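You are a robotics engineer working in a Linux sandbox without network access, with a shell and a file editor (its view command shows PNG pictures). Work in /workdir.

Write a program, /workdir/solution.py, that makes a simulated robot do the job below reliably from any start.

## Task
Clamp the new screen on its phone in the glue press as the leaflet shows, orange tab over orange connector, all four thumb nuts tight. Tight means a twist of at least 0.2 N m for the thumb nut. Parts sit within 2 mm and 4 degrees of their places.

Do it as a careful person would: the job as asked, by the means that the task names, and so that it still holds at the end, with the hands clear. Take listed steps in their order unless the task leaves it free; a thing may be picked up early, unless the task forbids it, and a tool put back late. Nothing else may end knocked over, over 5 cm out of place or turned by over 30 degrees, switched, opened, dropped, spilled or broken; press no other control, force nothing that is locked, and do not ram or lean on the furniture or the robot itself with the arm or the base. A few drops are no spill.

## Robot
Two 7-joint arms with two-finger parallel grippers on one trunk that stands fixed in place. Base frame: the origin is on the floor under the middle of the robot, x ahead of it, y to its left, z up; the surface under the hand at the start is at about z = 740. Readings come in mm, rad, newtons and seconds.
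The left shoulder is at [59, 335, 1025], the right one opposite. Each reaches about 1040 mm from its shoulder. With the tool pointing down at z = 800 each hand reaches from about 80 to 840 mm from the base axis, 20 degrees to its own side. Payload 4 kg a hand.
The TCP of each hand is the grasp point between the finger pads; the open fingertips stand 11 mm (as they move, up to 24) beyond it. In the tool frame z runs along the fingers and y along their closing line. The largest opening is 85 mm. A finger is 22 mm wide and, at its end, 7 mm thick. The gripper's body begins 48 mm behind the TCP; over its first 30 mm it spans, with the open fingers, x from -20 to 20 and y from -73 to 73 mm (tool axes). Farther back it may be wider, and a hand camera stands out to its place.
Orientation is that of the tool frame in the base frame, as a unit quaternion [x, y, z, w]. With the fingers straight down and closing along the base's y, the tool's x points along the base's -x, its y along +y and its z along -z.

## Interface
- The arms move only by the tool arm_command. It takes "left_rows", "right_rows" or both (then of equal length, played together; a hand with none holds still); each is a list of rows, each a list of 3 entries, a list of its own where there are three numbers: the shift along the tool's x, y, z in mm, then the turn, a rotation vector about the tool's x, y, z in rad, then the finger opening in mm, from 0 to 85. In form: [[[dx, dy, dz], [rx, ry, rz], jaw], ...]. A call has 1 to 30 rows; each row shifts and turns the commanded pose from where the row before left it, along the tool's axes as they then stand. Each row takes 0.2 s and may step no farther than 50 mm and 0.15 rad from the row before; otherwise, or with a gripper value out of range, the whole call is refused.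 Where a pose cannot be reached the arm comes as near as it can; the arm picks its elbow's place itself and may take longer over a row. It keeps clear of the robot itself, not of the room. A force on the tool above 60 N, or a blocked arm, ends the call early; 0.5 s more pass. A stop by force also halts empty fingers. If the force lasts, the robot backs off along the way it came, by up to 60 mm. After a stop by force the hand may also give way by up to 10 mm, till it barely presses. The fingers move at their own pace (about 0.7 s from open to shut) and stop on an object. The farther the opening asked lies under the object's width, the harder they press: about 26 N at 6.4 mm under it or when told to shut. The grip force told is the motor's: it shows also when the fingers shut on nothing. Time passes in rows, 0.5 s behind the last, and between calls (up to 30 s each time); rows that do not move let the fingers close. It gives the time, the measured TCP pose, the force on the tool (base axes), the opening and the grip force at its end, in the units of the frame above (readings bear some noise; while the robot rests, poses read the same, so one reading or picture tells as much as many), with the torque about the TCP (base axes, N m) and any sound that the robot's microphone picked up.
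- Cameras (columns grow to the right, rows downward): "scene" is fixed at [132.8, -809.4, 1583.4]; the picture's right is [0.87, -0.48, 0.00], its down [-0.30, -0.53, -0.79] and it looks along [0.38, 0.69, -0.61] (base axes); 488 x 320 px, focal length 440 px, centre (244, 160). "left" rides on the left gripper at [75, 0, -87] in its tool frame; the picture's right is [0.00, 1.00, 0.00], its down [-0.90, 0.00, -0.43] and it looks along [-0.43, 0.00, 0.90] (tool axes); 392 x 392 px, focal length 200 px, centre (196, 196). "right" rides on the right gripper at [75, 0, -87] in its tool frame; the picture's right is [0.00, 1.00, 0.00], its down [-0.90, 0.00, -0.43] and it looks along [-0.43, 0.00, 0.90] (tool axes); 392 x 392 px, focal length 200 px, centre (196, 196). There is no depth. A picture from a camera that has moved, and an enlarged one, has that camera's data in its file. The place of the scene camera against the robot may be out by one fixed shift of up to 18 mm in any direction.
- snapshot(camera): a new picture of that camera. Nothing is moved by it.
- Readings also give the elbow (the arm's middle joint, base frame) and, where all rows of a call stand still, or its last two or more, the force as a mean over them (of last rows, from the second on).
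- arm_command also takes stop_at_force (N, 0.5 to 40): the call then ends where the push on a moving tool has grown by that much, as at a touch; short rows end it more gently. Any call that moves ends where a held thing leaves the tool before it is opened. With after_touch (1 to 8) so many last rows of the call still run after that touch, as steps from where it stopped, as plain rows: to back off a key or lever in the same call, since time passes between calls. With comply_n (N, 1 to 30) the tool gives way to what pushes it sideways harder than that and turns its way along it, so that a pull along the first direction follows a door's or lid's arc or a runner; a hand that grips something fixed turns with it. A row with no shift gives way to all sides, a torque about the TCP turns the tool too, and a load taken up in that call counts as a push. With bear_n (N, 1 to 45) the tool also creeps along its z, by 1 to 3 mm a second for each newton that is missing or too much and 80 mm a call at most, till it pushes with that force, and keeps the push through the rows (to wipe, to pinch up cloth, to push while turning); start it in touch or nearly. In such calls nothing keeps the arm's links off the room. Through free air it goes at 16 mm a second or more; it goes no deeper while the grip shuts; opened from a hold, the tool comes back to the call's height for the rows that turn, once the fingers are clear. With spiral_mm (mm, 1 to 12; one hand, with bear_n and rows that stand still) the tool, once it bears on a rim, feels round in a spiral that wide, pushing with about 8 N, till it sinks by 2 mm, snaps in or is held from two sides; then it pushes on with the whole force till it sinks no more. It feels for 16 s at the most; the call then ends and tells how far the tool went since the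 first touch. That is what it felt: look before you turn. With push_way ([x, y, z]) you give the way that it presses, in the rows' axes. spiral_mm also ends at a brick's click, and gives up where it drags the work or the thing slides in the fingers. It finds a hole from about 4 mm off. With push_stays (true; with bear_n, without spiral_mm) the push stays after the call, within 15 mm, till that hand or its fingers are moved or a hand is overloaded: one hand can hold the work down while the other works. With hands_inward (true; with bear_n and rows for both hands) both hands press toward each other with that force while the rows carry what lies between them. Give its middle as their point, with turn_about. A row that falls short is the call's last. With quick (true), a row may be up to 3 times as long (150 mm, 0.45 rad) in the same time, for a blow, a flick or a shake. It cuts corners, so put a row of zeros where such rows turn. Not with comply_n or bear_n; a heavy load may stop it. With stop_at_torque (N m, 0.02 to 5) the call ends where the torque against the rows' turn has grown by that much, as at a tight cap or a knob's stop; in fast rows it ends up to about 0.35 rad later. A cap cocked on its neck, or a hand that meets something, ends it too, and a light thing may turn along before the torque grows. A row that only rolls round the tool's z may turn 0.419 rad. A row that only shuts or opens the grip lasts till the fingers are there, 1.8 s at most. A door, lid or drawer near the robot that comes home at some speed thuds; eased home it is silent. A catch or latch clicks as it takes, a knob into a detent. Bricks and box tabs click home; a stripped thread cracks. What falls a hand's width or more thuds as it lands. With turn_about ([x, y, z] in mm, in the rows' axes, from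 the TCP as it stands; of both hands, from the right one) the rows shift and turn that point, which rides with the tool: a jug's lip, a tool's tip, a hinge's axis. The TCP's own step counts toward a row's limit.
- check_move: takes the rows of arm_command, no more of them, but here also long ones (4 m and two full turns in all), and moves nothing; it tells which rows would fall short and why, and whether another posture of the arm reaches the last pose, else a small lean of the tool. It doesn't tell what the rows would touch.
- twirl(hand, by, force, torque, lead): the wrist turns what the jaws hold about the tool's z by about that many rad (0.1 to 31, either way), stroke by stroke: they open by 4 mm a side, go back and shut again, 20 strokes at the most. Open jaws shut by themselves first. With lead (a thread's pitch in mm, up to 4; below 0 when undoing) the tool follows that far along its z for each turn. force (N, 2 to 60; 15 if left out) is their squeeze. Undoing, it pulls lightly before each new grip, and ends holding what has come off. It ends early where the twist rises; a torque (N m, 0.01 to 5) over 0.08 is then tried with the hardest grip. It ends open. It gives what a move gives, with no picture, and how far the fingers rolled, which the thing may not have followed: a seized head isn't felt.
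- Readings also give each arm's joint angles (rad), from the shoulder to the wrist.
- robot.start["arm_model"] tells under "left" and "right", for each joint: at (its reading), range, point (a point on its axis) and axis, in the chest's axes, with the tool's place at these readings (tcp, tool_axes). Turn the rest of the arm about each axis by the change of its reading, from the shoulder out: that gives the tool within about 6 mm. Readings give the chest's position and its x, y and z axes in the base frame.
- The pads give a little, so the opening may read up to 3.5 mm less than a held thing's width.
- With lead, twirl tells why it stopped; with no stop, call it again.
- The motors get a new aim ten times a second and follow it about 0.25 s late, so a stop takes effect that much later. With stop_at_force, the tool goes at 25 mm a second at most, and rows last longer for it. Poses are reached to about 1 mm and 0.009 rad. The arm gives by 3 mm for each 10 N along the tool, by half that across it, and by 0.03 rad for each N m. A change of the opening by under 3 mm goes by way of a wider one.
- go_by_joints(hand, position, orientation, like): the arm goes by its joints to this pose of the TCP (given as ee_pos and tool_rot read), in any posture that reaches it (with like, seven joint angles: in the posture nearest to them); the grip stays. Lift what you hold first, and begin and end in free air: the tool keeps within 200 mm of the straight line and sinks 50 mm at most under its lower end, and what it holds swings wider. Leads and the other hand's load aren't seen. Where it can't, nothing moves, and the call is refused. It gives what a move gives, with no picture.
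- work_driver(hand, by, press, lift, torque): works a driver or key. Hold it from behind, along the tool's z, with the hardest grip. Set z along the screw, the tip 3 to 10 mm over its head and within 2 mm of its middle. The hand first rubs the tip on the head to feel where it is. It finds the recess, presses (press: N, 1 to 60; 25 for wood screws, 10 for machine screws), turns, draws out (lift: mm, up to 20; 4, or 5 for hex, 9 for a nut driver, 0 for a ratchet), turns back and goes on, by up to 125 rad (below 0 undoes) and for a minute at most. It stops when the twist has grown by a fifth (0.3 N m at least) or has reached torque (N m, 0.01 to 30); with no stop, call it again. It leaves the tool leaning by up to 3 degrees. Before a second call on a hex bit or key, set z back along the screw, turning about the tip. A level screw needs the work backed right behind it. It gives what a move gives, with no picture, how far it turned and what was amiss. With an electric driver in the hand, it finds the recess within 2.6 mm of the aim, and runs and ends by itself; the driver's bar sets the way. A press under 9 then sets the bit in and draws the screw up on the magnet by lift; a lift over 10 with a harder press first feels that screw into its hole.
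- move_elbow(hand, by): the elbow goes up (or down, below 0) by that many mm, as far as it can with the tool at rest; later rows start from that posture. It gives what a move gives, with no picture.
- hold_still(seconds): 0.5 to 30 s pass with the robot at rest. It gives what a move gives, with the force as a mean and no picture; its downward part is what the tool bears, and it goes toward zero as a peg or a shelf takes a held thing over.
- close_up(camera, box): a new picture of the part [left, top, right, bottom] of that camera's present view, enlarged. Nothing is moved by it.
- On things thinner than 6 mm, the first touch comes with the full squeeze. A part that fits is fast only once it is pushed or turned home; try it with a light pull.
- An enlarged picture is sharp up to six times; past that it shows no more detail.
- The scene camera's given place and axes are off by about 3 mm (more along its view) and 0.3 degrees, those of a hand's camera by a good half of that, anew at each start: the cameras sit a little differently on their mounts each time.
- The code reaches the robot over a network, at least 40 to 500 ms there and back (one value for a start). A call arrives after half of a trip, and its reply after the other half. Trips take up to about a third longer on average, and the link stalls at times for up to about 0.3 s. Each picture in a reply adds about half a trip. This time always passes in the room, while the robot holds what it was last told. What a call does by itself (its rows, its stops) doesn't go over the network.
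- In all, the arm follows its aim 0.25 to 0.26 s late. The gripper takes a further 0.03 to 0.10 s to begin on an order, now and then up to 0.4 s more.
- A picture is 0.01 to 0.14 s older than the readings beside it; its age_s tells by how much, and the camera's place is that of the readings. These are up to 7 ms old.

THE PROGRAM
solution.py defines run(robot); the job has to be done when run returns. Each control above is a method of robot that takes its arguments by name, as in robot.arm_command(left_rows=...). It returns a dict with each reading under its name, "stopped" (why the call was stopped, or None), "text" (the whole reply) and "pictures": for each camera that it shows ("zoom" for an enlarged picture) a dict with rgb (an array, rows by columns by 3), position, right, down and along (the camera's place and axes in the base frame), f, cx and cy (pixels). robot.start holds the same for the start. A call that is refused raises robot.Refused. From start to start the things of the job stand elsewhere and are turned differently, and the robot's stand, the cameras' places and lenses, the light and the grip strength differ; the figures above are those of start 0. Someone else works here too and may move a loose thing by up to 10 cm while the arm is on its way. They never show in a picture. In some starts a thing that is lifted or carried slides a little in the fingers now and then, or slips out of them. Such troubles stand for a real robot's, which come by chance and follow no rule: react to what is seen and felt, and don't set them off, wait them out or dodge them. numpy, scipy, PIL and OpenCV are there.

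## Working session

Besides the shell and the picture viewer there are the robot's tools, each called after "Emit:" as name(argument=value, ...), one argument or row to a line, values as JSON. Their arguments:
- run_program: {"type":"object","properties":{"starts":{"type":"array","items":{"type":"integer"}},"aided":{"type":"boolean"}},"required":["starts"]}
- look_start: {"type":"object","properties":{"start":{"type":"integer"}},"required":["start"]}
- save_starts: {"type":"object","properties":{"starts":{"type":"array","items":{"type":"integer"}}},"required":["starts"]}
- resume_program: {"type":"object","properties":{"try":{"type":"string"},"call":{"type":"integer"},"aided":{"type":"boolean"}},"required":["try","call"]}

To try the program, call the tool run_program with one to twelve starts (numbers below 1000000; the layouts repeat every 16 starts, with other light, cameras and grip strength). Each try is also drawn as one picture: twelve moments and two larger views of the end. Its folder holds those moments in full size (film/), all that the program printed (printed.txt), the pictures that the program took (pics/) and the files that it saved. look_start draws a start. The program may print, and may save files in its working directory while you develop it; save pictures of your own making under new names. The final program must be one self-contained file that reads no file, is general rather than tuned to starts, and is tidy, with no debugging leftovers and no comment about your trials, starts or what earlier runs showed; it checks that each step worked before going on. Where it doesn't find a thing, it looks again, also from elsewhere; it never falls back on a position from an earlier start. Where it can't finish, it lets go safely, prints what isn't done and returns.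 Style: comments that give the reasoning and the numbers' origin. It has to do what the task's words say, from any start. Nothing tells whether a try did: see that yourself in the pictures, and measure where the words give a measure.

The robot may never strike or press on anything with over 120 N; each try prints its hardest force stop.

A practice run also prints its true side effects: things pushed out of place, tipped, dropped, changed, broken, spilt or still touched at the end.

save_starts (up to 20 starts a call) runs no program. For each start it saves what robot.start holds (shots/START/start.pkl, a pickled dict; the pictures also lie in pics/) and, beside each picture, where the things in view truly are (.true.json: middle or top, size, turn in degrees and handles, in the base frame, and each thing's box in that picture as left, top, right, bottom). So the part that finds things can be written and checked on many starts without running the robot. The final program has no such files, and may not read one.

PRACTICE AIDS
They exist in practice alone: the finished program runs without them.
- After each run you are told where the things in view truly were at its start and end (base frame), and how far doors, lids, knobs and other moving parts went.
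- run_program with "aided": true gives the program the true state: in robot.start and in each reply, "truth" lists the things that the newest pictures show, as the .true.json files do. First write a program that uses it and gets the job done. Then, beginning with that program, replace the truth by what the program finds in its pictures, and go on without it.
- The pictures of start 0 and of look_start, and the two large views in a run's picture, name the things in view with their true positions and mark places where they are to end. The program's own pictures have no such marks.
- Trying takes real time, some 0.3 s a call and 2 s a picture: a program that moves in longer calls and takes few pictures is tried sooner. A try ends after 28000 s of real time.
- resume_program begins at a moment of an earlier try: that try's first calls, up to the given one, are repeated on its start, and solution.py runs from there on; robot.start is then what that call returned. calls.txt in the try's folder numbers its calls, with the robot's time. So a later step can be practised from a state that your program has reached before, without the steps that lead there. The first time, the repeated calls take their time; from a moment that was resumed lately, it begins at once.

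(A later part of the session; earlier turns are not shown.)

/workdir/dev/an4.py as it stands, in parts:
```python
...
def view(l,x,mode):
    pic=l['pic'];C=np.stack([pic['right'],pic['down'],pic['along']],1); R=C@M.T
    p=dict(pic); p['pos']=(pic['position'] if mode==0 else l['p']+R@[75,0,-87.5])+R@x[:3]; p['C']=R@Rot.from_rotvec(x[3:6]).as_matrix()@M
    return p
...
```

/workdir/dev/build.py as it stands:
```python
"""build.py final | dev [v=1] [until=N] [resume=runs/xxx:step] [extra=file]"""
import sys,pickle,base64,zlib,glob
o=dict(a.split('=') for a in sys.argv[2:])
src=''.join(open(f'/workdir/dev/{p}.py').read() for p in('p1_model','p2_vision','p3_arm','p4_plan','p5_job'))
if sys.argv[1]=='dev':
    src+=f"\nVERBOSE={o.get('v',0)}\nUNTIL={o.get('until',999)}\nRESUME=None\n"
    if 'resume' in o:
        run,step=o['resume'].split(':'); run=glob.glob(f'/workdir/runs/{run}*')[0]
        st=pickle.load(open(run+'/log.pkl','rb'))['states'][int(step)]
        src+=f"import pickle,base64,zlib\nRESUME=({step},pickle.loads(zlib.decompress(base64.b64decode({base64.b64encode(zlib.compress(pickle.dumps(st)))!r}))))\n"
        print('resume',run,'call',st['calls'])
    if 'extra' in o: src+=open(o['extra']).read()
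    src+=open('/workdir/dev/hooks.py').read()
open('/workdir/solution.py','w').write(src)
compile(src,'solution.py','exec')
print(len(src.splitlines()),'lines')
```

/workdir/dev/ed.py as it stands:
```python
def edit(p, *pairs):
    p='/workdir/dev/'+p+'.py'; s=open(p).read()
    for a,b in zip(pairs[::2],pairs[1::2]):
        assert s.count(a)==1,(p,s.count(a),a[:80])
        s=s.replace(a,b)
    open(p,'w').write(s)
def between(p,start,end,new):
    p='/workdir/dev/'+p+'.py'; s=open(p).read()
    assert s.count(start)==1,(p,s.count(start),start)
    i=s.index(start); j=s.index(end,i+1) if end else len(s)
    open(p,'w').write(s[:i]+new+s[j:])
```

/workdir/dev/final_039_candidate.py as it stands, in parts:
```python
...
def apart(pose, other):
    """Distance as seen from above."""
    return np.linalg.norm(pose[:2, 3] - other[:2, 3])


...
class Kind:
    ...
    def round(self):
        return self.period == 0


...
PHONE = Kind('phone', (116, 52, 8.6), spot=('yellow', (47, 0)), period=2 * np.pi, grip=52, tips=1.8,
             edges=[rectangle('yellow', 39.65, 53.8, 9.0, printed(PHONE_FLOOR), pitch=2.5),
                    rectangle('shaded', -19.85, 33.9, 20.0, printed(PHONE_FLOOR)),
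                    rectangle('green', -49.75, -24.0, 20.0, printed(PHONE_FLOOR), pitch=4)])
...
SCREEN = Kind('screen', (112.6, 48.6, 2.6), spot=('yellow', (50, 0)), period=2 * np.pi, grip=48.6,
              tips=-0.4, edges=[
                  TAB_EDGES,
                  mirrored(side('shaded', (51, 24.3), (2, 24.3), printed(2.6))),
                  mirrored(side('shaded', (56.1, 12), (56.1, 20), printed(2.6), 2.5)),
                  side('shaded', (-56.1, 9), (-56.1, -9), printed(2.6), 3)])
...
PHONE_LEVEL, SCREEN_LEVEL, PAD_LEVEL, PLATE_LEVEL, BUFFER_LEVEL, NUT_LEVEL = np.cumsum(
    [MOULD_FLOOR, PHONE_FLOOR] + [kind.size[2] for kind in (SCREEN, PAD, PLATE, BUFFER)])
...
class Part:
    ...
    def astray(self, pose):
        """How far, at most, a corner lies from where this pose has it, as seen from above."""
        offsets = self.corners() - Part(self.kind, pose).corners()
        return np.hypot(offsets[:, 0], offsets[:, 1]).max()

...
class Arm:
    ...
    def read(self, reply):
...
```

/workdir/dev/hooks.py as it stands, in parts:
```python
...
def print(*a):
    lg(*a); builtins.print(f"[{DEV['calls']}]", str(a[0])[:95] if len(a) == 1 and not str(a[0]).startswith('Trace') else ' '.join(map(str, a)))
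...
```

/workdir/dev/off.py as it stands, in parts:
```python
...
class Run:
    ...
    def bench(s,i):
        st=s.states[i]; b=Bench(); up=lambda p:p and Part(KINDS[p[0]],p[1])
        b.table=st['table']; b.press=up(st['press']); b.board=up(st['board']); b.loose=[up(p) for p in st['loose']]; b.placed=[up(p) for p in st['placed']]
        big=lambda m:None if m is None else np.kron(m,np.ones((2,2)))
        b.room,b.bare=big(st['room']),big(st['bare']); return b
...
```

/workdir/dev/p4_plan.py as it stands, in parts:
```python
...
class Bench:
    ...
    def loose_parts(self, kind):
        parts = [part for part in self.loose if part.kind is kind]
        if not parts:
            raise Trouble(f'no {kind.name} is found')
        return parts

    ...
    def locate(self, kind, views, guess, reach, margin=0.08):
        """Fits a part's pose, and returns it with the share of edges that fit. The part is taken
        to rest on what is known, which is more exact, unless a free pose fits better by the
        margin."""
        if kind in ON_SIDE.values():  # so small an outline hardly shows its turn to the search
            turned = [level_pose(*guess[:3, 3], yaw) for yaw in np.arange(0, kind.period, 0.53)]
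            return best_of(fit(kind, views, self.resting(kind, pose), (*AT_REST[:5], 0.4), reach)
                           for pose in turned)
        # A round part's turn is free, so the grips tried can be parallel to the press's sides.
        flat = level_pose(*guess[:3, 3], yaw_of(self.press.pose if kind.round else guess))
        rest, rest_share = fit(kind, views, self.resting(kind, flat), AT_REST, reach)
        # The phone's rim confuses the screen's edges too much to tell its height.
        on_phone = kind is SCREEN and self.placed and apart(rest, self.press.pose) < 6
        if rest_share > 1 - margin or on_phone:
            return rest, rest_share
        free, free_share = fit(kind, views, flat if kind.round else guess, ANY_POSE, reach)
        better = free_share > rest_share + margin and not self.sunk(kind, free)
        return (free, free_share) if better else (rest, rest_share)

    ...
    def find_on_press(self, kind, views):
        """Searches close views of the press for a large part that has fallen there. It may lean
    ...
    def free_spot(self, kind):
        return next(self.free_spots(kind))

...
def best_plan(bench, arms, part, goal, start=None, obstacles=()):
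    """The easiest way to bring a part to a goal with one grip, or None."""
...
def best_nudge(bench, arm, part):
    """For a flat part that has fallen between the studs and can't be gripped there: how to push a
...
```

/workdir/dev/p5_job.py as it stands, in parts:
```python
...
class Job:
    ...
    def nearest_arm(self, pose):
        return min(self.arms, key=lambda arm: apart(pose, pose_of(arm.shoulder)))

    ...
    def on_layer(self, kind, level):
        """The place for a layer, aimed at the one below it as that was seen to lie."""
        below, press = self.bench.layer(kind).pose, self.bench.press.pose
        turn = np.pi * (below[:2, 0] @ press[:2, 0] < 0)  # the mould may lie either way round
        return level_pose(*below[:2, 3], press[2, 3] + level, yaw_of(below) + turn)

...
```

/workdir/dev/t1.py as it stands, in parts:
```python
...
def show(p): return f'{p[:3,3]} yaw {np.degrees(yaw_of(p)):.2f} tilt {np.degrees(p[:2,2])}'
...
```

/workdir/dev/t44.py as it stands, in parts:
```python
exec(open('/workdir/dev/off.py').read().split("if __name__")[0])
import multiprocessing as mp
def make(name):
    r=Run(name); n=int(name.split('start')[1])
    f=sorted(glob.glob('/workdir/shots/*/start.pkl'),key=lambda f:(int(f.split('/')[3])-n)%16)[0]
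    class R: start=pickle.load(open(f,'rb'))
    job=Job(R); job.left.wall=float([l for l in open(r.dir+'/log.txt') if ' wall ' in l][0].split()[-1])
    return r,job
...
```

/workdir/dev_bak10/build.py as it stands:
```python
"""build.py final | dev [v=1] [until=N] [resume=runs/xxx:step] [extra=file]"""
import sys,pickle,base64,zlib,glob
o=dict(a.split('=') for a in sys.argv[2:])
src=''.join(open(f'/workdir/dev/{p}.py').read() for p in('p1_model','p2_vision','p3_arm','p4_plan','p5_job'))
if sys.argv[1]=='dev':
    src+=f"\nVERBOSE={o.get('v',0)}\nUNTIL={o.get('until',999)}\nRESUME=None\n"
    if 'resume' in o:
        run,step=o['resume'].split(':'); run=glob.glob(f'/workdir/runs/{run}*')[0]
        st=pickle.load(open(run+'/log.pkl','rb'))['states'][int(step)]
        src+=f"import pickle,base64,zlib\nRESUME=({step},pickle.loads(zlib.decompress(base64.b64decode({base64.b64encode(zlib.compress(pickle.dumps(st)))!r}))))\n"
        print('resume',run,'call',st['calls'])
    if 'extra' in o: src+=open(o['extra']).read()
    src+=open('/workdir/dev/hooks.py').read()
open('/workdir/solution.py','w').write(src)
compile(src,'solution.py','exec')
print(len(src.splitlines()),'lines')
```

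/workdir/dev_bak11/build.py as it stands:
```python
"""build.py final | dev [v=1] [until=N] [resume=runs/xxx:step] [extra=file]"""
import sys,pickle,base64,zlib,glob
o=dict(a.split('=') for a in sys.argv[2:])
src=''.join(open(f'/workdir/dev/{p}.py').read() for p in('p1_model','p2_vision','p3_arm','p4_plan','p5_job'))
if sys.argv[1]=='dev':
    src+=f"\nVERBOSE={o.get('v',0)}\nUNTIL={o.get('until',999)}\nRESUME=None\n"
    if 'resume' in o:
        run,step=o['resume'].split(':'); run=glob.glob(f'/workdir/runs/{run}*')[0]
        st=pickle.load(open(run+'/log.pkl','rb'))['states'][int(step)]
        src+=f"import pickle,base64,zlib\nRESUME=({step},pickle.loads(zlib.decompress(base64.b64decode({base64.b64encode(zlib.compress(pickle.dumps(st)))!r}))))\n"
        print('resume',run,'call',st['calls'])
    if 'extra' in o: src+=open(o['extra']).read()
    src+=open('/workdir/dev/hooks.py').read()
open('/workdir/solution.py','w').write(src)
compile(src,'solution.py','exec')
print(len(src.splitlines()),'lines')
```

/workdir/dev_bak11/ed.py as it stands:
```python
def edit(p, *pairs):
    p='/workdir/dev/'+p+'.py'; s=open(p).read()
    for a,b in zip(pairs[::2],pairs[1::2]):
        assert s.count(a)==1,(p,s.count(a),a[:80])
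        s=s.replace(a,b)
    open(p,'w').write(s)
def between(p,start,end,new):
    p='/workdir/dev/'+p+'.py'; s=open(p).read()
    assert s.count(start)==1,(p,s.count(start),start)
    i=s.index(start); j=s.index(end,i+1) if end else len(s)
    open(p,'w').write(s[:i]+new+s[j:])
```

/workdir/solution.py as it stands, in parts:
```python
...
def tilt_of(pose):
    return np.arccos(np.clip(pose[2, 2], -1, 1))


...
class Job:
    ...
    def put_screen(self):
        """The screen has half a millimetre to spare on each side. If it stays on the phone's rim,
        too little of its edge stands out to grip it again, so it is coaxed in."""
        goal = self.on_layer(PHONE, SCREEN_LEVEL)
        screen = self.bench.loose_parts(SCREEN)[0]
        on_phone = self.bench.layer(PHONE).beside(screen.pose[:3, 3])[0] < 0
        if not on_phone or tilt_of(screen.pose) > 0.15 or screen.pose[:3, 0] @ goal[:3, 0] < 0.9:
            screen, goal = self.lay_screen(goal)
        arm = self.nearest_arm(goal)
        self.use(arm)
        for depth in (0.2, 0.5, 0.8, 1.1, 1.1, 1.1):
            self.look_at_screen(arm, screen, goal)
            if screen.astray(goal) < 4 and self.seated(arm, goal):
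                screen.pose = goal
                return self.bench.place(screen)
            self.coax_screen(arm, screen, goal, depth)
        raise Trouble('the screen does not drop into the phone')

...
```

```bash
cd /workdir; python3 - <<'EOF'
import sys; sys.path.insert(0,'/workdir/dev')
from ed import *
edit('p4_plan', "on_phone = kind is SCREEN and self.placed and apart(rest, self.press.pose) < 6", "on_phone = kind is SCREEN and self.placed and Part(kind, rest).astray(self.press.pose) < 9")
EOF
python3 dev/build.py final; cat > dev/t46.py <<'EOF'
exec(open('/workdir/dev/t44.py').read().split("def heights")[0])
for name,ends in (('039_start165',(149,171,194)),('039_start163',(269,289,309)),('039_start168',(182,204))):
    r,job=make(name)
    triples=sorted({tuple(l['views']) for l in r.log if l['kind']=='screen' and len(l['views'])==3 and l['reach']==5})
    for t in triples[:3]:
        b=job.bench=r.bench(3); b.loose=[p for p in b.loose if p.kind is not SCREEN]
        b.find_on_press(SCREEN,[r.view(n) for n in t]); part=b.loose_parts(SCREEN)[0]
        goal=job.on_layer(PHONE,SCREEN_LEVEL)
        nxt=min([n for n in r.d['views'] if n>t[-1]],default=None)
        print(name,t,show(part.pose),'plan',bool(best_plan(b,job.arms,part,goal)),bool(best_plan(b,job.arms,part,b.free_spot(SCREEN))),bool(best_nudge(b,job.nearest_arm(part.pose),part)))
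        if nxt: p,s=b.locate(SCREEN,[r.view(nxt)],part.pose,8); print('     next',nxt,show(p),round(s,2))
EOF
python3 dev/t46.py; for s in 157 169 164 166; do echo "--- $s"; awk '/^== 3/{p=1} /^== 4/{p=0} p' runs/039_start$s/log.txt | grep -E "touched|fit (screen) v\[[0-9]+\]|TROUBLE" | sed -e 's/ *touched//' -e 's/ moved.*//' -e 's/   fit /\n/' -e 's/ share/ sh/' | tr -d '\n' | sed -e 's/\(screen\|phone\) v/\n&/g' | tr -s ' ' | cut -c8-130 | tail -n +4; echo; done
```

```text
2233 lines
039_start165 (142, 144, 146) [720.1   49.71 772.22] yaw -104.65 tilt [ 8.21 -0.8 ] plan True True True
     next 149 [720.32  49.62 771.28] yaw -104.62 tilt [8.99 0.21] 0.92
039_start165 (164, 166, 168) [720.2   49.77 771.25] yaw -104.60 tilt [ 7.49 -0.85] plan True True True
     next 171 [720.48  49.78 771.45] yaw -104.62 tilt [9.07 0.19] 0.93
039_start165 (187, 189, 191) [720.22  49.79 772.14] yaw -104.66 tilt [ 7.61 -0.39] plan True True True
     next 194 [720.65  49.62 771.43] yaw -104.72 tilt [9.02 0.14] 0.93
039_start163 (265, 267, 269) [625.61 100.7  770.97] yaw -70.09 tilt [-8.79 -0.71] plan True True True
     next 271 [625.64 100.35 771.09] yaw -69.92 tilt [-9.73 -0.19] 0.94
039_start163 (285, 287, 289) [625.75 100.73 771.  ] yaw -70.07 tilt [-9.39 -0.69] plan True True True
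     next 291 [625.79 100.02 771.07] yaw -69.98 tilt [-9.44 -0.27] 0.94
039_start163 (305, 307, 309) [625.69 100.66 770.9 ] yaw -70.09 tilt [-9.13 -0.91] plan True True True
     next 311 [625.73 100.19 771.2 ] yaw -70.00 tilt [-9.63 -0.17] 0.96
039_start168 (175, 177, 179) [630.13  54.24 770.95] yaw -69.87 tilt [-5.68 -0.9 ] plan True True True
     next 182 [629.58  53.65 770.25] yaw -69.25 tilt [-9.19  0.02] 0.86
039_start168 (197, 199, 201) [629.9   54.05 770.64] yaw -69.52 tilt [-7.86 -1.55] plan True True True
     next 204 [629.57  53.94 770.53] yaw -69.24 tilt [-9.18 -0.05] 0.88
039_start168 (220, 222, 224) [629.77  54.2  771.22] yaw -69.39 tilt [-8.85 -0.65] plan True True True
     next 226 [629.83  53.83 771.14] yaw -69.27 tilt [-9.49 -0.11] 0.89
--- 157
v[206] [513.3 63.48 765.84] yaw -75.71 tilt [ 0. -0.] sh 0.45
v[206] [512.24 64.69 772.26] yaw -76.29 tilt [13.1 1.81] sh 0.89
v[229] [515.65 65.04 765.84] yaw -78.89 tilt [ 0. -0.] sh 0.88
v[229] [515.64 64.94 766.44] yaw -78.86 tilt [-0.26 -0.07] sh 0.89
v[231] [515.63 65.09 765.86] yaw -78.81 tilt [-0.05 0.01] sh 0.89 TROUBLE the screen is not in the fingers call 236
v[258] [521.26 65.77 765.31] yaw -78.82 tilt [ 0.01 -0.03] sh 0.93
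v[278] [521.22 49.96 765.35] yaw -82.33 tilt [ 0. -0.04] sh 0.98
v[353] [527.96 47.92 765.35] yaw -83.61 tilt [-0. -0.03] sh 0.90
v[428] [528.22 47.73 765.35] yaw -85.72 tilt [-0. -0.03] sh 0.90
v[485] [525.95 47.92 765.34] yaw -88.25 tilt [-0. -0.03] sh 0.81 1.19
v[556] [526.4 50.3 765.19] yaw -89.33 tilt [-0.01 0.01] sh 0.96 1.04 TROUBLE the screen does not drop into the phone call 6
v[646] [525.7 49. 765.28] yaw -90.56 tilt [-0.01 -0.01] sh 0.65 0.03 0.03 0.03 -0.07

--- 169
v[179] [669.85 53.11 765.35] yaw -78.14 tilt [ 0. -0.02] sh 0.82
v[247] [675.39 48.52 765.28] yaw -85.68 tilt [ 0. -0.02] sh 0.33 TROUBLE the screen is not seen on the phone call 247
v[269] [676.89 48.65 765.37] yaw -81.56 tilt [-0. -0.02] sh 0.89
v[328] [677.24 47.35 765.37] yaw -83.78 tilt [-0. -0.02] sh 0.83
v[400] [676.91 48.92 765.39] yaw -86.35 tilt [ 0. -0.03] sh 0.97
v[473] [679.42 49.11 765.31] yaw -89.93 tilt [-0. -0.01] sh 0.90
v[545] [675.05 48.52 765.18] yaw -89.60 tilt [0. 0.05] sh 0.81 -0.02 0.08 -0.32 -0.25

--- 164
v[231] [611.01 49.41 765.6 ] yaw -96.00 tilt [0. 0.] sh 0.42
v[231] [612.77 50.28 771.1 ] yaw -97.67 tilt [13.25 -0.59] sh 0.87
v[254] [614. 49.59 765.6 ] yaw -96.17 tilt [0. 0.] sh 0.87
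v[254] [613.98 49.44 766.22] yaw -96.14 tilt [0.38 0.28] sh 0.85
v[256] [614.13 49.55 765.46] yaw -96.10 tilt [0.05 0.08] sh 0.87 TROUBLE the screen is not in the fingers call 261
v[283] [615.13 49.61 765.07] yaw -96.44 tilt [-0. -0.01] sh 0.80
v[349] [621.58 48.61 764.96] yaw -91.57 tilt [0.01 0.03] sh 0.72
v[432] [625.88 48.63 765.03] yaw -90.27 tilt [0. 0.] sh 0.64 0.03 0.23 0.23 0.13

--- 166
v[155] [640.14 37.04 765.69] yaw -83.02 tilt [-0. 0.] sh 0.42
v[155] [637.66 35.36 777.51] yaw -79.92 tilt [-11.29 -9.39] sh 0.65
v[158] [637.72 35.47 776.35] yaw -79.98 tilt [-10.35 -8.35] sh 0.56 TROUBLE the screen is not in the fingers call 164
v[186] [635.57 33.65 765.16] yaw -86.85 tilt [-0. -0.01] sh 0.95
v[210] [636.13 49.09 765.14] yaw -88.59 tilt [-0. -0.03] sh 0.93
v[279] [624.23 48.98 764.97] yaw -89.57 tilt [0. 0.04] sh 0.90 0.11 0.21 0.11 0.11
```

```bash
cd /workdir; python3 - <<'EOF'
import sys; sys.path.insert(0,'/workdir/dev')
from ed import *
edit('p5_job', """        if not on_phone or tilt_of(screen.pose) > 0.15 or""", """        # With a side on the rim it is tilted by 0.03, on a stud's shoulder by 0.15.
        if not on_phone or tilt_of(screen.pose) > 0.09 or""")
EOF
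python3 dev/build.py final; cp solution.py dev/final_040.py; rm -rf dev_bak12; cp -r dev dev_bak12; awk 'length>100' solution.py | wc -l; diff dev/final_036.py solution.py | grep -c '^[<>]'
```

```text
2234 lines
0
56
```

Emit:
run_program(
  starts=[170,171,172,173,174,175,176,177,178,179,180,181],
)

```text
start 170: the program ran to its end; ended at 1087 s after 655 calls; force stops 0; side effects: none; picture: runs/040_start170/film.png
truly, at the start (base frame, mm): phone mould middle [737.0, 320.0, 751.0], turned 179.0 degrees; open phone middle [631.0, 283.0, 757.0], turned -91.0 degrees; replacement screen middle [541.0, 284.0, 754.0], turned -91.0 degrees; pressure pad middle [522.0, 107.0, 744.0], turned 77.0 degrees; press plate middle [694.0, -197.0, 756.0], turned 76.0 degrees; rubber buffer middle [557.0, -103.0, 745.0], turned 115.0 degrees; rubber buffer middle [584.0, -144.0, 745.0], turned 131.0 degrees; rubber buffer middle [439.0, -262.0, 745.0], turned 127.0 degrees; rubber buffer middle [429.0, -221.0, 745.0], turned -146.0 degrees; thumb nut middle [531.0, -242.0, 747.0], turned -13.0 degrees; thumb nut middle [494.0, -42.0, 747.0], turned -86.0 degrees; thumb nut middle [582.0, -284.0, 747.0], turned 73.0 degrees; thumb nut middle [684.0, -71.0, 747.0], turned 13.0 degrees; screen parts board middle [631.0, 283.0, 746.0], turned -91.0 degrees; loan phone middle [678.0, -475.0, 814.0], turned -90.0 degrees; loan phone middle [726.0, -475.0, 814.0], turned -90.0 degrees
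truly, at the end (base frame, mm): phone mould middle [625.0, 50.0, 757.0], turned 90.0 degrees; open phone middle [625.0, 50.0, 762.0], turned -90.0 degrees; replacement screen middle [625.0, 50.0, 766.0], turned -90.0 degrees; pressure pad middle [625.0, 49.0, 772.0], turned -90.0 degrees; press plate middle [626.0, 50.0, 793.0], turned 90.0 degrees; rubber buffer middle [671.0, 94.0, 790.0], turned 48.0 degrees; rubber buffer middle [672.0, 6.0, 790.0], turned 160.0 degrees; thumb nut middle [672.0, 6.0, 802.0], turned 69.0 degrees; thumb nut middle [672.0, 94.0, 802.0], turned 20.0 degrees; thumb nut middle [578.0, 6.0, 802.0], turned 120.0 degrees; thumb nut middle [578.0, 94.0, 802.0], turned 98.0 degrees; screen parts board middle [631.0, 283.0, 746.0], turned -91.0 degrees; loan phone middle [678.0, -475.0, 814.0], turned -90.0 degrees; loan phone middle [726.0, -475.0, 814.0], turned -90.0 degrees; charging adapter middle [690.0, -630.0, 752.0], turned -90.0 degrees
The screen is clamped on its phone, with all four thumb nuts tight.

start 171: the program ran to its end; ended at 1261 s after 637 calls; force stops 0; side effects: none; picture: runs/040_start171/film.png
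truly, at the start (base frame, mm): phone mould middle [689.0, 293.0, 751.0], turned 84.0 degrees; open phone middle [581.0, 307.0, 757.0], turned -82.0 degrees; replacement screen middle [492.0, 295.0, 754.0], turned -82.0 degrees; pressure pad middle [487.0, -15.0, 744.0], turned -37.0 degrees; press plate middle [667.0, -181.0, 756.0], turned -96.0 degrees; rubber buffer middle [506.0, -295.0, 745.0], turned -6.0 degrees; rubber buffer middle [550.0, 143.0, 745.0], turned -99.0 degrees; rubber buffer middle [741.0, 1.0, 745.0], turned 16.0 degrees; rubber buffer middle [458.0, -203.0, 745.0], turned 164.0 degrees; thumb nut middle [434.0, 155.0, 747.0], turned 176.0 degrees; thumb nut middle [725.0, -295.0, 747.0], turned -147.0 degrees; thumb nut middle [536.0, -236.0, 747.0], turned -136.0 degrees; thumb nut middle [560.0, -167.0, 747.0], turned 2.0 degrees; screen parts board middle [581.0, 307.0, 746.0], turned -82.0 degrees; loan phone middle [678.0, -475.0, 814.0], turned -90.0 degrees; loan phone middle [726.0, -475.0, 814.0], turned -90.0 degrees
truly, at the end (base frame, mm): phone mould middle [625.0, 50.0, 757.0], turned 90.0 degrees; open phone middle [626.0, 50.0, 762.0], turned -90.0 degrees; replacement screen middle [626.0, 50.0, 766.0], turned -90.0 degrees; pressure pad middle [625.0, 50.0, 772.0], turned -90.0 degrees; press plate middle [624.0, 50.0, 793.0], turned -90.0 degrees; rubber buffer middle [671.0, 94.0, 790.0], turned -90.0 degrees; thumb nut middle [672.0, 94.0, 802.0], turned -85.0 degrees; thumb nut middle [672.0, 6.0, 802.0], turned -56.0 degrees; thumb nut middle [578.0, 94.0, 802.0], turned 64.0 degrees; thumb nut middle [578.0, 6.0, 802.0], turned -154.0 degrees; screen parts board middle [581.0, 307.0, 746.0], turned -82.0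 degrees; loan phone middle [678.0, -475.0, 814.0], turned -90.0 degrees; loan phone middle [726.0, -475.0, 814.0], turned -90.0 degrees
put the buffers on the studs: the rubber buffer has been moved
The screen is clamped on its phone, with all four thumb nuts tight.

start 172: the program ran to its end; ended at 1562 s after 845 calls; force stops 0; side effects: none; picture: runs/040_start172/film.png
truly, at the start (base frame, mm): phone mould middle [722.0, 374.0, 751.0], turned -138.0 degrees; open phone middle [626.0, 304.0, 757.0], turned -70.0 degrees; replacement screen middle [542.0, 273.0, 754.0], turned -70.0 degrees; pressure pad middle [745.0, -72.0, 744.0], turned 95.0 degrees; press plate middle [801.0, -253.0, 756.0], turned -11.0 degrees; rubber buffer middle [491.0, -75.0, 745.0], turned 0.0 degrees; rubber buffer middle [558.0, -72.0, 745.0], turned 58.0 degrees; rubber buffer middle [508.0, 28.0, 745.0], turned -29.0 degrees; rubber buffer middle [673.0, -90.0, 745.0], turned 47.0 degrees; thumb nut middle [590.0, -188.0, 747.0], turned -69.0 degrees; thumb nut middle [583.0, 50.0, 747.0], turned -111.0 degrees; thumb nut middle [771.0, 33.0, 747.0], turned -104.0 degrees; thumb nut middle [532.0, -120.0, 747.0], turned 98.0 degrees; screen parts board middle [626.0, 304.0, 746.0], turned -70.0 degrees
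truly, at the end (base frame, mm): phone mould middle [675.0, 100.0, 757.0], turned -90.0 degrees; open phone middle [675.0, 100.0, 762.0], turned -90.0 degrees; replacement screen middle [674.0, 100.0, 766.0], turned -90.0 degrees; pressure pad middle [675.0, 100.0, 772.0], turned 89.0 degrees; press plate middle [676.0, 101.0, 793.0], turned -90.0 degrees; rubber buffer middle [629.0, 56.0, 790.0], turned 34.0 degrees; rubber buffer middle [721.0, 143.0, 790.0], turned 117.0 degrees; rubber buffer middle [722.0, 56.0, 790.0], turned -48.0 degrees; rubber buffer middle [627.0, 144.0, 790.0], turned 53.0 degrees; thumb nut middle [628.0, 144.0, 802.0], turned 56.0 degrees; thumb nut middle [722.0, 144.0, 802.0], turned -15.0 degrees; thumb nut middle [628.0, 56.0, 802.0], turned 15.0 degrees; thumb nut middle [722.0, 56.0, 802.0], turned -161.0 degrees; screen parts board middle [626.0, 304.0, 746.0], turned -70.0 degrees; loan phone middle [728.0, -425.0, 814.0], turned -90.0 degrees
lay the pad on the screen: the pressure pad has been moved
The screen is clamped on its phone, with all four thumb nuts tight.

start 173: the program ran to its end; ended at 1270 s after 736 calls; force stops 0; side effects: none; picture: runs/040_start173/film.png
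truly, at the start (base frame, mm): phone mould middle [619.0, 405.0, 750.0], turned -46.0 degrees; open phone middle [504.0, 316.0, 757.0], turned -93.0 degrees; replacement screen middle [414.0, 320.0, 754.0], turned -93.0 degrees; pressure pad middle [387.0, -54.0, 744.0], turned -137.0 degrees; press plate middle [590.0, -137.0, 756.0], turned 76.0 degrees; rubber buffer middle [344.0, 58.0, 745.0], turned -68.0 degrees; rubber buffer middle [534.0, -268.0, 745.0], turned 19.0 degrees; rubber buffer middle [481.0, -91.0, 745.0], turned -34.0 degrees; rubber buffer middle [443.0, -304.0, 745.0], turned -164.0 degrees; thumb nut middle [353.0, -224.0, 747.0], turned 105.0 degrees; thumb nut middle [390.0, -273.0, 747.0], turned 81.0 degrees; thumb nut middle [476.0, -241.0, 747.0], turned 37.0 degrees; thumb nut middle [417.0, -196.0, 747.0], turned -116.0 degrees; screen parts board middle [504.0, 316.0, 746.0], turned -93.0 degrees; leaflet middle [809.0, 8.0, 873.0], turned -98.0 degrees; loan phone middle [578.0, -475.0, 814.0], turned -90.0 degrees
truly, at the end (base frame, mm): phone mould middle [525.0, 50.0, 757.0], turned -90.0 degrees; open phone middle [526.0, 50.0, 762.0], turned -90.0 degrees; replacement screen middle [526.0, 50.0, 766.0], turned -90.0 degrees; pressure pad middle [525.0, 49.0, 772.0], turned -90.0 degrees; press plate middle [525.0, 50.0, 793.0], turned 90.0 degrees; rubber buffer middle [572.0, 95.0, 790.0], turned -3.0 degrees; rubber buffer middle [478.0, 95.0, 790.0], turned -16.0 degrees; thumb nut middle [478.0, 94.0, 802.0], turned -36.0 degrees; thumb nut middle [572.0, 94.0, 802.0], turned -167.0 degrees; thumb nut middle [572.0, 6.0, 802.0], turned 129.0 degrees; thumb nut middle [478.0, 6.0, 802.0], turned 96.0 degrees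; screen parts board middle [504.0, 316.0, 746.0], turned -93.0 degrees; loan phone middle [578.0, -475.0, 814.0], turned -90.0 degrees; loan phone middle [626.0, -475.0, 814.0], turned -90.0 degrees; phone holder middle [650.0, -475.0, 757.0], turned -90.0 degrees
The screen is clamped on its phone, with all four thumb nuts tight.

start 174: the program ran to its end; ended at 1371 s after 698 calls; force stops 0; side effects: none; picture: runs/040_start174/film.png
truly, at the start (base frame, mm): phone mould middle [746.0, 389.0, 749.0], turned 22.0 degrees; open phone middle [601.0, 307.0, 757.0], turned -83.0 degrees; replacement screen middle [511.0, 297.0, 754.0], turned -83.0 degrees; pressure pad middle [736.0, 53.0, 744.0], turned 87.0 degrees; press plate middle [680.0, -162.0, 756.0], turned 80.0 degrees; rubber buffer middle [480.0, -137.0, 745.0], turned -121.0 degrees; rubber buffer middle [433.0, 64.0, 745.0], turned -35.0 degrees; rubber buffer middle [440.0, -181.0, 745.0], turned 46.0 degrees; rubber buffer middle [438.0, -326.0, 745.0], turned -2.0 degrees; thumb nut middle [602.0, 170.0, 747.0], turned 134.0 degrees; thumb nut middle [494.0, 21.0, 747.0], turned -39.0 degrees; thumb nut middle [496.0, -78.0, 747.0], turned -37.0 degrees; thumb nut middle [603.0, -306.0, 747.0], turned 142.0 degrees; screen parts board middle [601.0, 307.0, 746.0], turned -83.0 degrees; loan phone middle [678.0, -475.0, 814.0], turned -90.0 degrees; leaflet middle [928.0, 9.0, 873.0], turned -102.0 degrees
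truly, at the end (base frame, mm): phone mould middle [625.0, 50.0, 757.0], turned -90.0 degrees; open phone middle [625.0, 50.0, 762.0], turned -90.0 degrees; replacement screen middle [625.0, 50.0, 766.0], turned -90.0 degrees; pressure pad middle [625.0, 50.0, 772.0], turned 90.0 degrees; press plate middle [626.0, 51.0, 793.0], turned 90.0 degrees; rubber buffer middle [671.0, 94.0, 790.0], turned -113.0 degrees; rubber buffer middle [578.0, 95.0, 790.0], turned -91.0 degrees; thumb nut middle [672.0, 94.0, 802.0], turned -136.0 degrees; thumb nut middle [578.0, 94.0, 802.0], turned 64.0 degrees; thumb nut middle [672.0, 6.0, 802.0], turned 74.0 degrees; thumb nut middle [578.0, 6.0, 802.0], turned -149.0 degrees; screen parts board middle [601.0, 307.0, 746.0], turned -83.0 degrees; loan phone middle [678.0, -475.0, 814.0], turned -90.0 degrees; loan phone middle [726.0, -475.0, 814.0], turned -90.0 degrees; charging adapter middle [690.0, -630.0, 752.0], turned -90.0 degrees
put the plate on the studs: the right arm was stopped in row 1 (right hand): the held thing left the tool; the commanded pose is now the measured one
The screen is clamped on its phone, with all four thumb nuts tight.

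start 175: the program ran to its end; ended at 1531 s after 768 calls; force stops 0; side effects: none; picture: runs/040_start175/film.png
truly, at the start (base frame, mm): phone mould middle [764.0, 362.0, 751.0], turned 113.0 degrees; open phone middle [635.0, 360.0, 757.0], turned -87.0 degrees; replacement screen middle [545.0, 355.0, 754.0], turned -87.0 degrees; pressure pad middle [531.0, 52.0, 744.0], turned -106.0 degrees; press plate middle [749.0, -123.0, 756.0], turned -75.0 degrees; rubber buffer middle [816.0, 56.0, 745.0], turned 11.0 degrees; rubber buffer middle [520.0, 198.0, 745.0], turned 12.0 degrees; rubber buffer middle [624.0, -31.0, 745.0], turned 93.0 degrees; rubber buffer middle [488.0, -152.0, 745.0], turned 151.0 degrees; thumb nut middle [469.0, 194.0, 747.0], turned 115.0 degrees; thumb nut middle [683.0, -252.0, 747.0], turned -162.0 degrees; thumb nut middle [616.0, -74.0, 747.0], turned 72.0 degrees; thumb nut middle [592.0, -243.0, 747.0], turned -128.0 degrees; screen parts board middle [635.0, 360.0, 746.0], turned -87.0 degrees
truly, at the end (base frame, mm): phone mould middle [675.0, 100.0, 757.0], turned 90.0 degrees; open phone middle [675.0, 100.0, 762.0], turned -90.0 degrees; replacement screen middle [674.0, 99.0, 766.0], turned -90.0 degrees; pressure pad middle [675.0, 101.0, 772.0], turned -90.0 degrees; press plate middle [675.0, 100.0, 793.0], turned -90.0 degrees; rubber buffer middle [722.0, 144.0, 790.0], turned 25.0 degrees; rubber buffer middle [722.0, 55.0, 790.0], turned 97.0 degrees; thumb nut middle [722.0, 144.0, 802.0], turned 164.0 degrees; thumb nut middle [628.0, 144.0, 802.0], turned -51.0 degrees; thumb nut middle [722.0, 56.0, 802.0], turned 154.0 degrees; thumb nut middle [628.0, 56.0, 802.0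], turned -78.0 degrees; screen parts board middle [635.0, 360.0, 746.0], turned -87.0 degrees; loan phone middle [728.0, -425.0, 814.0], turned -90.0 degrees
The screen is clamped on its phone, with all four thumb nuts tight.

start 176: the program ran to its end; ended at 1373 s after 795 calls; force stops 0; side effects: none; picture: runs/040_start176/film.png
truly, at the start (base frame, mm): phone mould middle [782.0, 179.0, 748.0], turned -89.0 degrees; open phone middle [640.0, 315.0, 757.0], turned -90.0 degrees; replacement screen middle [550.0, 316.0, 754.0], turned -90.0 degrees; pressure pad middle [549.0, 129.0, 744.0], turned 171.0 degrees; press plate middle [683.0, -119.0, 756.0], turned -100.0 degrees; rubber buffer middle [592.0, -8.0, 745.0], turned -31.0 degrees; rubber buffer middle [546.0, 4.0, 745.0], turned 49.0 degrees; rubber buffer middle [646.0, -223.0, 745.0], turned 11.0 degrees; rubber buffer middle [541.0, 57.0, 745.0], turned 112.0 degrees; thumb nut middle [477.0, 202.0, 747.0], turned 96.0 degrees; thumb nut middle [641.0, 201.0, 747.0], turned -168.0 degrees; thumb nut middle [487.0, -241.0, 747.0], turned 176.0 degrees; thumb nut middle [671.0, -5.0, 747.0], turned -110.0 degrees; screen parts board middle [640.0, 315.0, 746.0], turned -90.0 degrees
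truly, at the end (base frame, mm): phone mould middle [675.0, 100.0, 757.0], turned -90.0 degrees; open phone middle [675.0, 99.0, 762.0], turned -90.0 degrees; replacement screen middle [675.0, 99.0, 766.0], turned -90.0 degrees; pressure pad middle [676.0, 100.0, 772.0], turned 90.0 degrees; press plate middle [674.0, 100.0, 793.0], turned -90.0 degrees; rubber buffer middle [627.0, 144.0, 790.0], turned -19.0 degrees; rubber buffer middle [721.0, 56.0, 790.0], turned 55.0 degrees; rubber buffer middle [722.0, 144.0, 790.0], turned 142.0 degrees; thumb nut middle [722.0, 144.0, 802.0], turned 160.0 degrees; thumb nut middle [628.0, 144.0, 802.0], turned 15.0 degrees; thumb nut middle [628.0, 56.0, 802.0], turned -104.0 degrees; thumb nut middle [722.0, 56.0, 802.0], turned 67.0 degrees; screen parts board middle [640.0, 315.0, 746.0], turned -90.0 degrees; loan phone middle [728.0, -425.0, 814.0], turned -90.0 degrees
put the mould into the press: the left arm was stopped in row 3 (left hand): the held thing left the tool; the commanded pose is now the measured one
put the phone into the mould: the left arm was stopped in row 2 (left hand): the held thing left the tool; the commanded pose is now the measured one
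set the nuts on the studs: the thumb nut has been moved
The screen is clamped on its phone, with all four thumb nuts tight.

start 177: the program ran to its end; ended at 1131 s after 695 calls; force stops 0; side effects: none; picture: runs/040_start177/film.png
truly, at the start (base frame, mm): phone mould middle [702.0, 378.0, 751.0], turned 98.0 degrees; open phone middle [582.0, 383.0, 757.0], turned -81.0 degrees; replacement screen middle [493.0, 369.0, 754.0], turned -81.0 degrees; pressure pad middle [481.0, 99.0, 744.0], turned -24.0 degrees; press plate middle [679.0, -14.0, 756.0], turned 94.0 degrees; rubber buffer middle [453.0, 212.0, 745.0], turned 87.0 degrees; rubber buffer middle [557.0, -171.0, 745.0], turned 116.0 degrees; rubber buffer middle [715.0, -140.0, 745.0], turned 29.0 degrees; rubber buffer middle [605.0, -129.0, 745.0], turned 14.0 degrees; thumb nut middle [478.0, -189.0, 747.0], turned 26.0 degrees; thumb nut middle [714.0, 178.0, 747.0], turned -127.0 degrees; thumb nut middle [557.0, -103.0, 747.0], turned -16.0 degrees; thumb nut middle [490.0, -91.0, 747.0], turned -177.0 degrees; loan phone middle [678.0, -375.0, 814.0], turned -90.0 degrees; loan phone middle [726.0, -375.0, 814.0], turned -90.0 degrees; loan phone middle [774.0, -375.0, 814.0], turned -90.0 degrees
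truly, at the end (base frame, mm): phone mould middle [625.0, 150.0, 757.0], turned 90.0 degrees; open phone middle [626.0, 150.0, 762.0], turned -90.0 degrees; replacement screen middle [626.0, 150.0, 766.0], turned -90.0 degrees; pressure pad middle [626.0, 150.0, 772.0], turned -90.0 degrees; press plate middle [626.0, 151.0, 793.0], turned 90.0 degrees; rubber buffer middle [672.0, 193.0, 790.0], turned 101.0 degrees; rubber buffer middle [577.0, 194.0, 790.0], turned 9.0 degrees; rubber buffer middle [579.0, 106.0, 790.0], turned 150.0 degrees; rubber buffer middle [671.0, 106.0, 790.0], turned 59.0 degrees; thumb nut middle [578.0, 106.0, 802.0], turned 160.0 degrees; thumb nut middle [672.0, 194.0, 802.0], turned 77.0 degrees; thumb nut middle [578.0, 194.0, 802.0], turned 102.0 degrees; thumb nut middle [672.0, 106.0, 802.0], turned -69.0 degrees; screen parts board middle [582.0, 383.0, 746.0], turned -81.0 degrees; loan phone middle [678.0, -375.0, 814.0], turned -90.0 degrees; charging adapter middle [690.0, -530.0, 752.0], turned -90.0 degrees
The screen is clamped on its phone, with all four thumb nuts tight.

start 178: the program ran to its end; ended at 1376 s after 688 calls; force stops 0; side effects: none; picture: runs/040_start178/film.png
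truly, at the start (base frame, mm): phone mould middle [538.0, 186.0, 745.0], turned 161.0 degrees; open phone middle [653.0, 343.0, 757.0], turned -99.0 degrees; replacement screen middle [564.0, 357.0, 754.0], turned -99.0 degrees; pressure pad middle [497.0, 66.0, 744.0], turned 77.0 degrees; press plate middle [737.0, -134.0, 756.0], turned -61.0 degrees; rubber buffer middle [787.0, 72.0, 745.0], turned 71.0 degrees; rubber buffer middle [503.0, -152.0, 745.0], turned 96.0 degrees; rubber buffer middle [587.0, -72.0, 745.0], turned 147.0 degrees; rubber buffer middle [599.0, -205.0, 745.0], turned 146.0 degrees; thumb nut middle [770.0, 117.0, 747.0], turned 91.0 degrees; thumb nut middle [607.0, 0.0, 747.0], turned 136.0 degrees; thumb nut middle [503.0, -103.0, 747.0], turned 35.0 degrees; thumb nut middle [608.0, -131.0, 747.0], turned -92.0 degrees; screen parts board middle [653.0, 343.0, 746.0], turned -99.0 degrees; loan phone middle [728.0, -425.0, 814.0], turned -90.0 degrees
truly, at the end (base frame, mm): phone mould middle [675.0, 100.0, 757.0], turned 90.0 degrees; open phone middle [675.0, 100.0, 762.0], turned -90.0 degrees; replacement screen middle [675.0, 101.0, 766.0], turned -90.0 degrees; pressure pad middle [675.0, 100.0, 772.0], turned 90.0 degrees; press plate middle [676.0, 101.0, 793.0], turned -90.0 degrees; rubber buffer middle [627.0, 144.0, 790.0], turned 48.0 degrees; rubber buffer middle [721.0, 143.0, 790.0], turned 179.0 degrees; thumb nut middle [628.0, 56.0, 802.0], turned 179.0 degrees; thumb nut middle [722.0, 144.0, 802.0], turned 174.0 degrees; thumb nut middle [628.0, 144.0, 802.0], turned 128.0 degrees; thumb nut middle [722.0, 56.0, 802.0], turned 1.0 degrees; screen parts board middle [653.0, 343.0, 746.0], turned -99.0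 degrees; loan phone middle [728.0, -425.0, 814.0], turned -90.0 degrees
The screen is clamped on its phone, with all four thumb nuts tight.

start 179: the program ran to its end; ended at 1194 s after 712 calls; force stops 0; side effects: none; picture: runs/040_start179/film.png
truly, at the start (base frame, mm): phone mould middle [698.0, 438.0, 750.0], turned -176.0 degrees; open phone middle [557.0, 364.0, 757.0], turned -95.0 degrees; replacement screen middle [467.0, 372.0, 754.0], turned -95.0 degrees; pressure pad middle [493.0, 178.0, 744.0], turned -132.0 degrees; press plate middle [723.0, -200.0, 756.0], turned -69.0 degrees; rubber buffer middle [531.0, -52.0, 745.0], turned -17.0 degrees; rubber buffer middle [698.0, 190.0, 745.0], turned -103.0 degrees; rubber buffer middle [437.0, -216.0, 745.0], turned 77.0 degrees; rubber buffer middle [614.0, -39.0, 745.0], turned -69.0 degrees; thumb nut middle [733.0, 77.0, 747.0], turned -4.0 degrees; thumb nut middle [701.0, -22.0, 747.0], turned -49.0 degrees; thumb nut middle [584.0, -121.0, 747.0], turned -145.0 degrees; thumb nut middle [538.0, -176.0, 747.0], turned -47.0 degrees; screen parts board middle [557.0, 364.0, 746.0], turned -95.0 degrees
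truly, at the end (base frame, mm): phone mould middle [625.0, 100.0, 757.0], turned 90.0 degrees; open phone middle [626.0, 100.0, 762.0], turned -90.0 degrees; replacement screen middle [626.0, 100.0, 766.0], turned -90.0 degrees; pressure pad middle [626.0, 100.0, 772.0], turned -90.0 degrees; press plate middle [625.0, 100.0, 793.0], turned -90.0 degrees; rubber buffer middle [672.0, 55.0, 790.0], turned 0.0 degrees; rubber buffer middle [578.0, 56.0, 790.0], turned 20.0 degrees; rubber buffer middle [672.0, 144.0, 790.0], turned -38.0 degrees; thumb nut middle [578.0, 56.0, 802.0], turned -118.0 degrees; thumb nut middle [578.0, 144.0, 802.0], turned 168.0 degrees; thumb nut middle [672.0, 144.0, 802.0], turned -103.0 degrees; thumb nut middle [672.0, 56.0, 802.0], turned 2.0 degrees; screen parts board middle [557.0, 364.0, 746.0], turned -95.0 degrees; loan phone middle [678.0, -425.0, 814.0], turned -90.0 degrees; loan phone middle [726.0, -425.0, 814.0], turned -90.0 degrees; charging adapter middle [690.0, -580.0, 752.0], turned -90.0 degrees
set the nuts on the studs: the thumb nut has been moved
The screen is clamped on its phone, with all four thumb nuts tight.

start 180: the program ran to its end; ended at 1218 s after 706 calls; force stops 0; side effects: none; picture: runs/040_start180/film.png
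truly, at the start (base frame, mm): phone mould middle [678.0, 367.0, 750.0], turned -105.0 degrees; open phone middle [595.0, 254.0, 757.0], turned -75.0 degrees; replacement screen middle [508.0, 230.0, 754.0], turned -75.0 degrees; pressure pad middle [448.0, -70.0, 744.0], turned 92.0 degrees; press plate middle [617.0, -174.0, 756.0], turned -89.0 degrees; rubber buffer middle [449.0, -216.0, 745.0], turned -180.0 degrees; rubber buffer middle [723.0, -179.0, 745.0], turned 147.0 degrees; rubber buffer middle [477.0, 30.0, 745.0], turned 31.0 degrees; rubber buffer middle [704.0, 38.0, 745.0], turned -74.0 degrees; thumb nut middle [728.0, 83.0, 747.0], turned -121.0 degrees; thumb nut middle [469.0, -281.0, 747.0], turned -111.0 degrees; thumb nut middle [512.0, -26.0, 747.0], turned -167.0 degrees; thumb nut middle [522.0, -288.0, 747.0], turned -157.0 degrees; loan phone middle [678.0, -475.0, 814.0], turned -90.0 degrees; screen parts board middle [595.0, 254.0, 746.0], turned -75.0 degrees; loan phone middle [726.0, -475.0, 814.0], turned -90.0 degrees
truly, at the end (base frame, mm): phone mould middle [625.0, 50.0, 757.0], turned -90.0 degrees; open phone middle [625.0, 50.0, 762.0], turned -90.0 degrees; replacement screen middle [625.0, 50.0, 766.0], turned -90.0 degrees; pressure pad middle [625.0, 50.0, 772.0], turned 90.0 degrees; press plate middle [625.0, 50.0, 793.0], turned -90.0 degrees; rubber buffer middle [579.0, 94.0, 790.0], turned -141.0 degrees; rubber buffer middle [672.0, 6.0, 790.0], turned -170.0 degrees; rubber buffer middle [672.0, 94.0, 790.0], turned 25.0 degrees; rubber buffer middle [578.0, 6.0, 790.0], turned -101.0 degrees; thumb nut middle [672.0, 6.0, 802.0], turned 110.0 degrees; thumb nut middle [578.0, 6.0, 802.0], turned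 -29.0 degrees; thumb nut middle [672.0, 94.0, 802.0], turned -71.0 degrees; thumb nut middle [578.0, 94.0, 802.0], turned -98.0 degrees; screen parts board middle [595.0, 254.0, 746.0], turned -75.0 degrees; loan phone middle [678.0, -475.0, 814.0], turned -90.0 degrees; loan phone middle [726.0, -475.0, 814.0], turned -90.0 degrees
The screen is clamped on its phone, with all four thumb nuts tight.

start 181: the program ran to its end; ended at 1823 s after 1196 calls; force stops 0; side effects: none; picture: runs/040_start181/film.png
truly, at the start (base frame, mm): phone mould middle [770.0, 280.0, 751.0], turned -114.0 degrees; open phone middle [668.0, 286.0, 757.0], turned -79.0 degrees; replacement screen middle [580.0, 268.0, 754.0], turned -79.0 degrees; pressure pad middle [600.0, -16.0, 744.0], turned 69.0 degrees; press plate middle [668.0, -163.0, 756.0], turned -94.0 degrees; rubber buffer middle [811.0, 60.0, 745.0], turned -70.0 degrees; rubber buffer middle [574.0, -212.0, 745.0], turned -81.0 degrees; rubber buffer middle [608.0, 125.0, 745.0], turned -24.0 degrees; rubber buffer middle [527.0, -193.0, 745.0], turned -35.0 degrees; thumb nut middle [775.0, -211.0, 747.0], turned -156.0 degrees; thumb nut middle [554.0, -110.0, 747.0], turned -58.0 degrees; thumb nut middle [560.0, -256.0, 747.0], turned 23.0 degrees; thumb nut middle [672.0, -299.0, 747.0], turned 100.0 degrees; screen parts board middle [668.0, 286.0, 746.0], turned -79.0 degrees
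truly, at the end (base frame, mm): phone mould middle [725.0, 50.0, 757.0], turned -90.0 degrees; open phone middle [726.0, 49.0, 762.0], turned -90.0 degrees; replacement screen middle [725.0, 49.0, 766.0], turned -90.0 degrees; pressure pad middle [726.0, 49.0, 772.0], turned 90.0 degrees; press plate middle [725.0, 49.0, 793.0], turned -90.0 degrees; rubber buffer middle [678.0, 94.0, 790.0], turned -125.0 degrees; rubber buffer middle [771.0, 6.0, 790.0], turned -88.0 degrees; rubber buffer middle [772.0, 95.0, 790.0], turned 33.0 degrees; rubber buffer middle [679.0, 6.0, 790.0], turned -22.0 degrees; thumb nut middle [678.0, 6.0, 802.0], turned 17.0 degrees; thumb nut middle [772.0, 94.0, 802.0], turned 80.0 degrees; thumb nut middle [678.0, 94.0, 802.0], turned 123.0 degrees; thumb nut middle [772.0, 6.0, 802.0], turned -154.0 degrees; screen parts board middle [668.0, 286.0, 746.0], turned -79.0 degrees
put the plate on the studs: the press plate has been moved
The screen is clamped on its phone, with all four thumb nuts tight.
```

```bash
cd /workdir && cmp solution.py dev/final_040.py && echo same && wc -l solution.py && ls runs | tail -15 && ls runs/040_start176 && python3 -m py_compile solution.py && echo ok && grep -n -i -E "open\(|np\.load|pickle|truth|imwrite|\.save\(|debug|start [0-9]+|earlier run" solution.py | head -20
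```

```text
same
2234 solution.py
039_start166
039_start168
039_start169
040_start170
040_start171
040_start172
040_start173
040_start174
040_start175
040_start176
040_start177
040_start178
040_start179
040_start180
040_start181
calls.txt
film
film.png
pics
printed.txt
solution.py
ok
```

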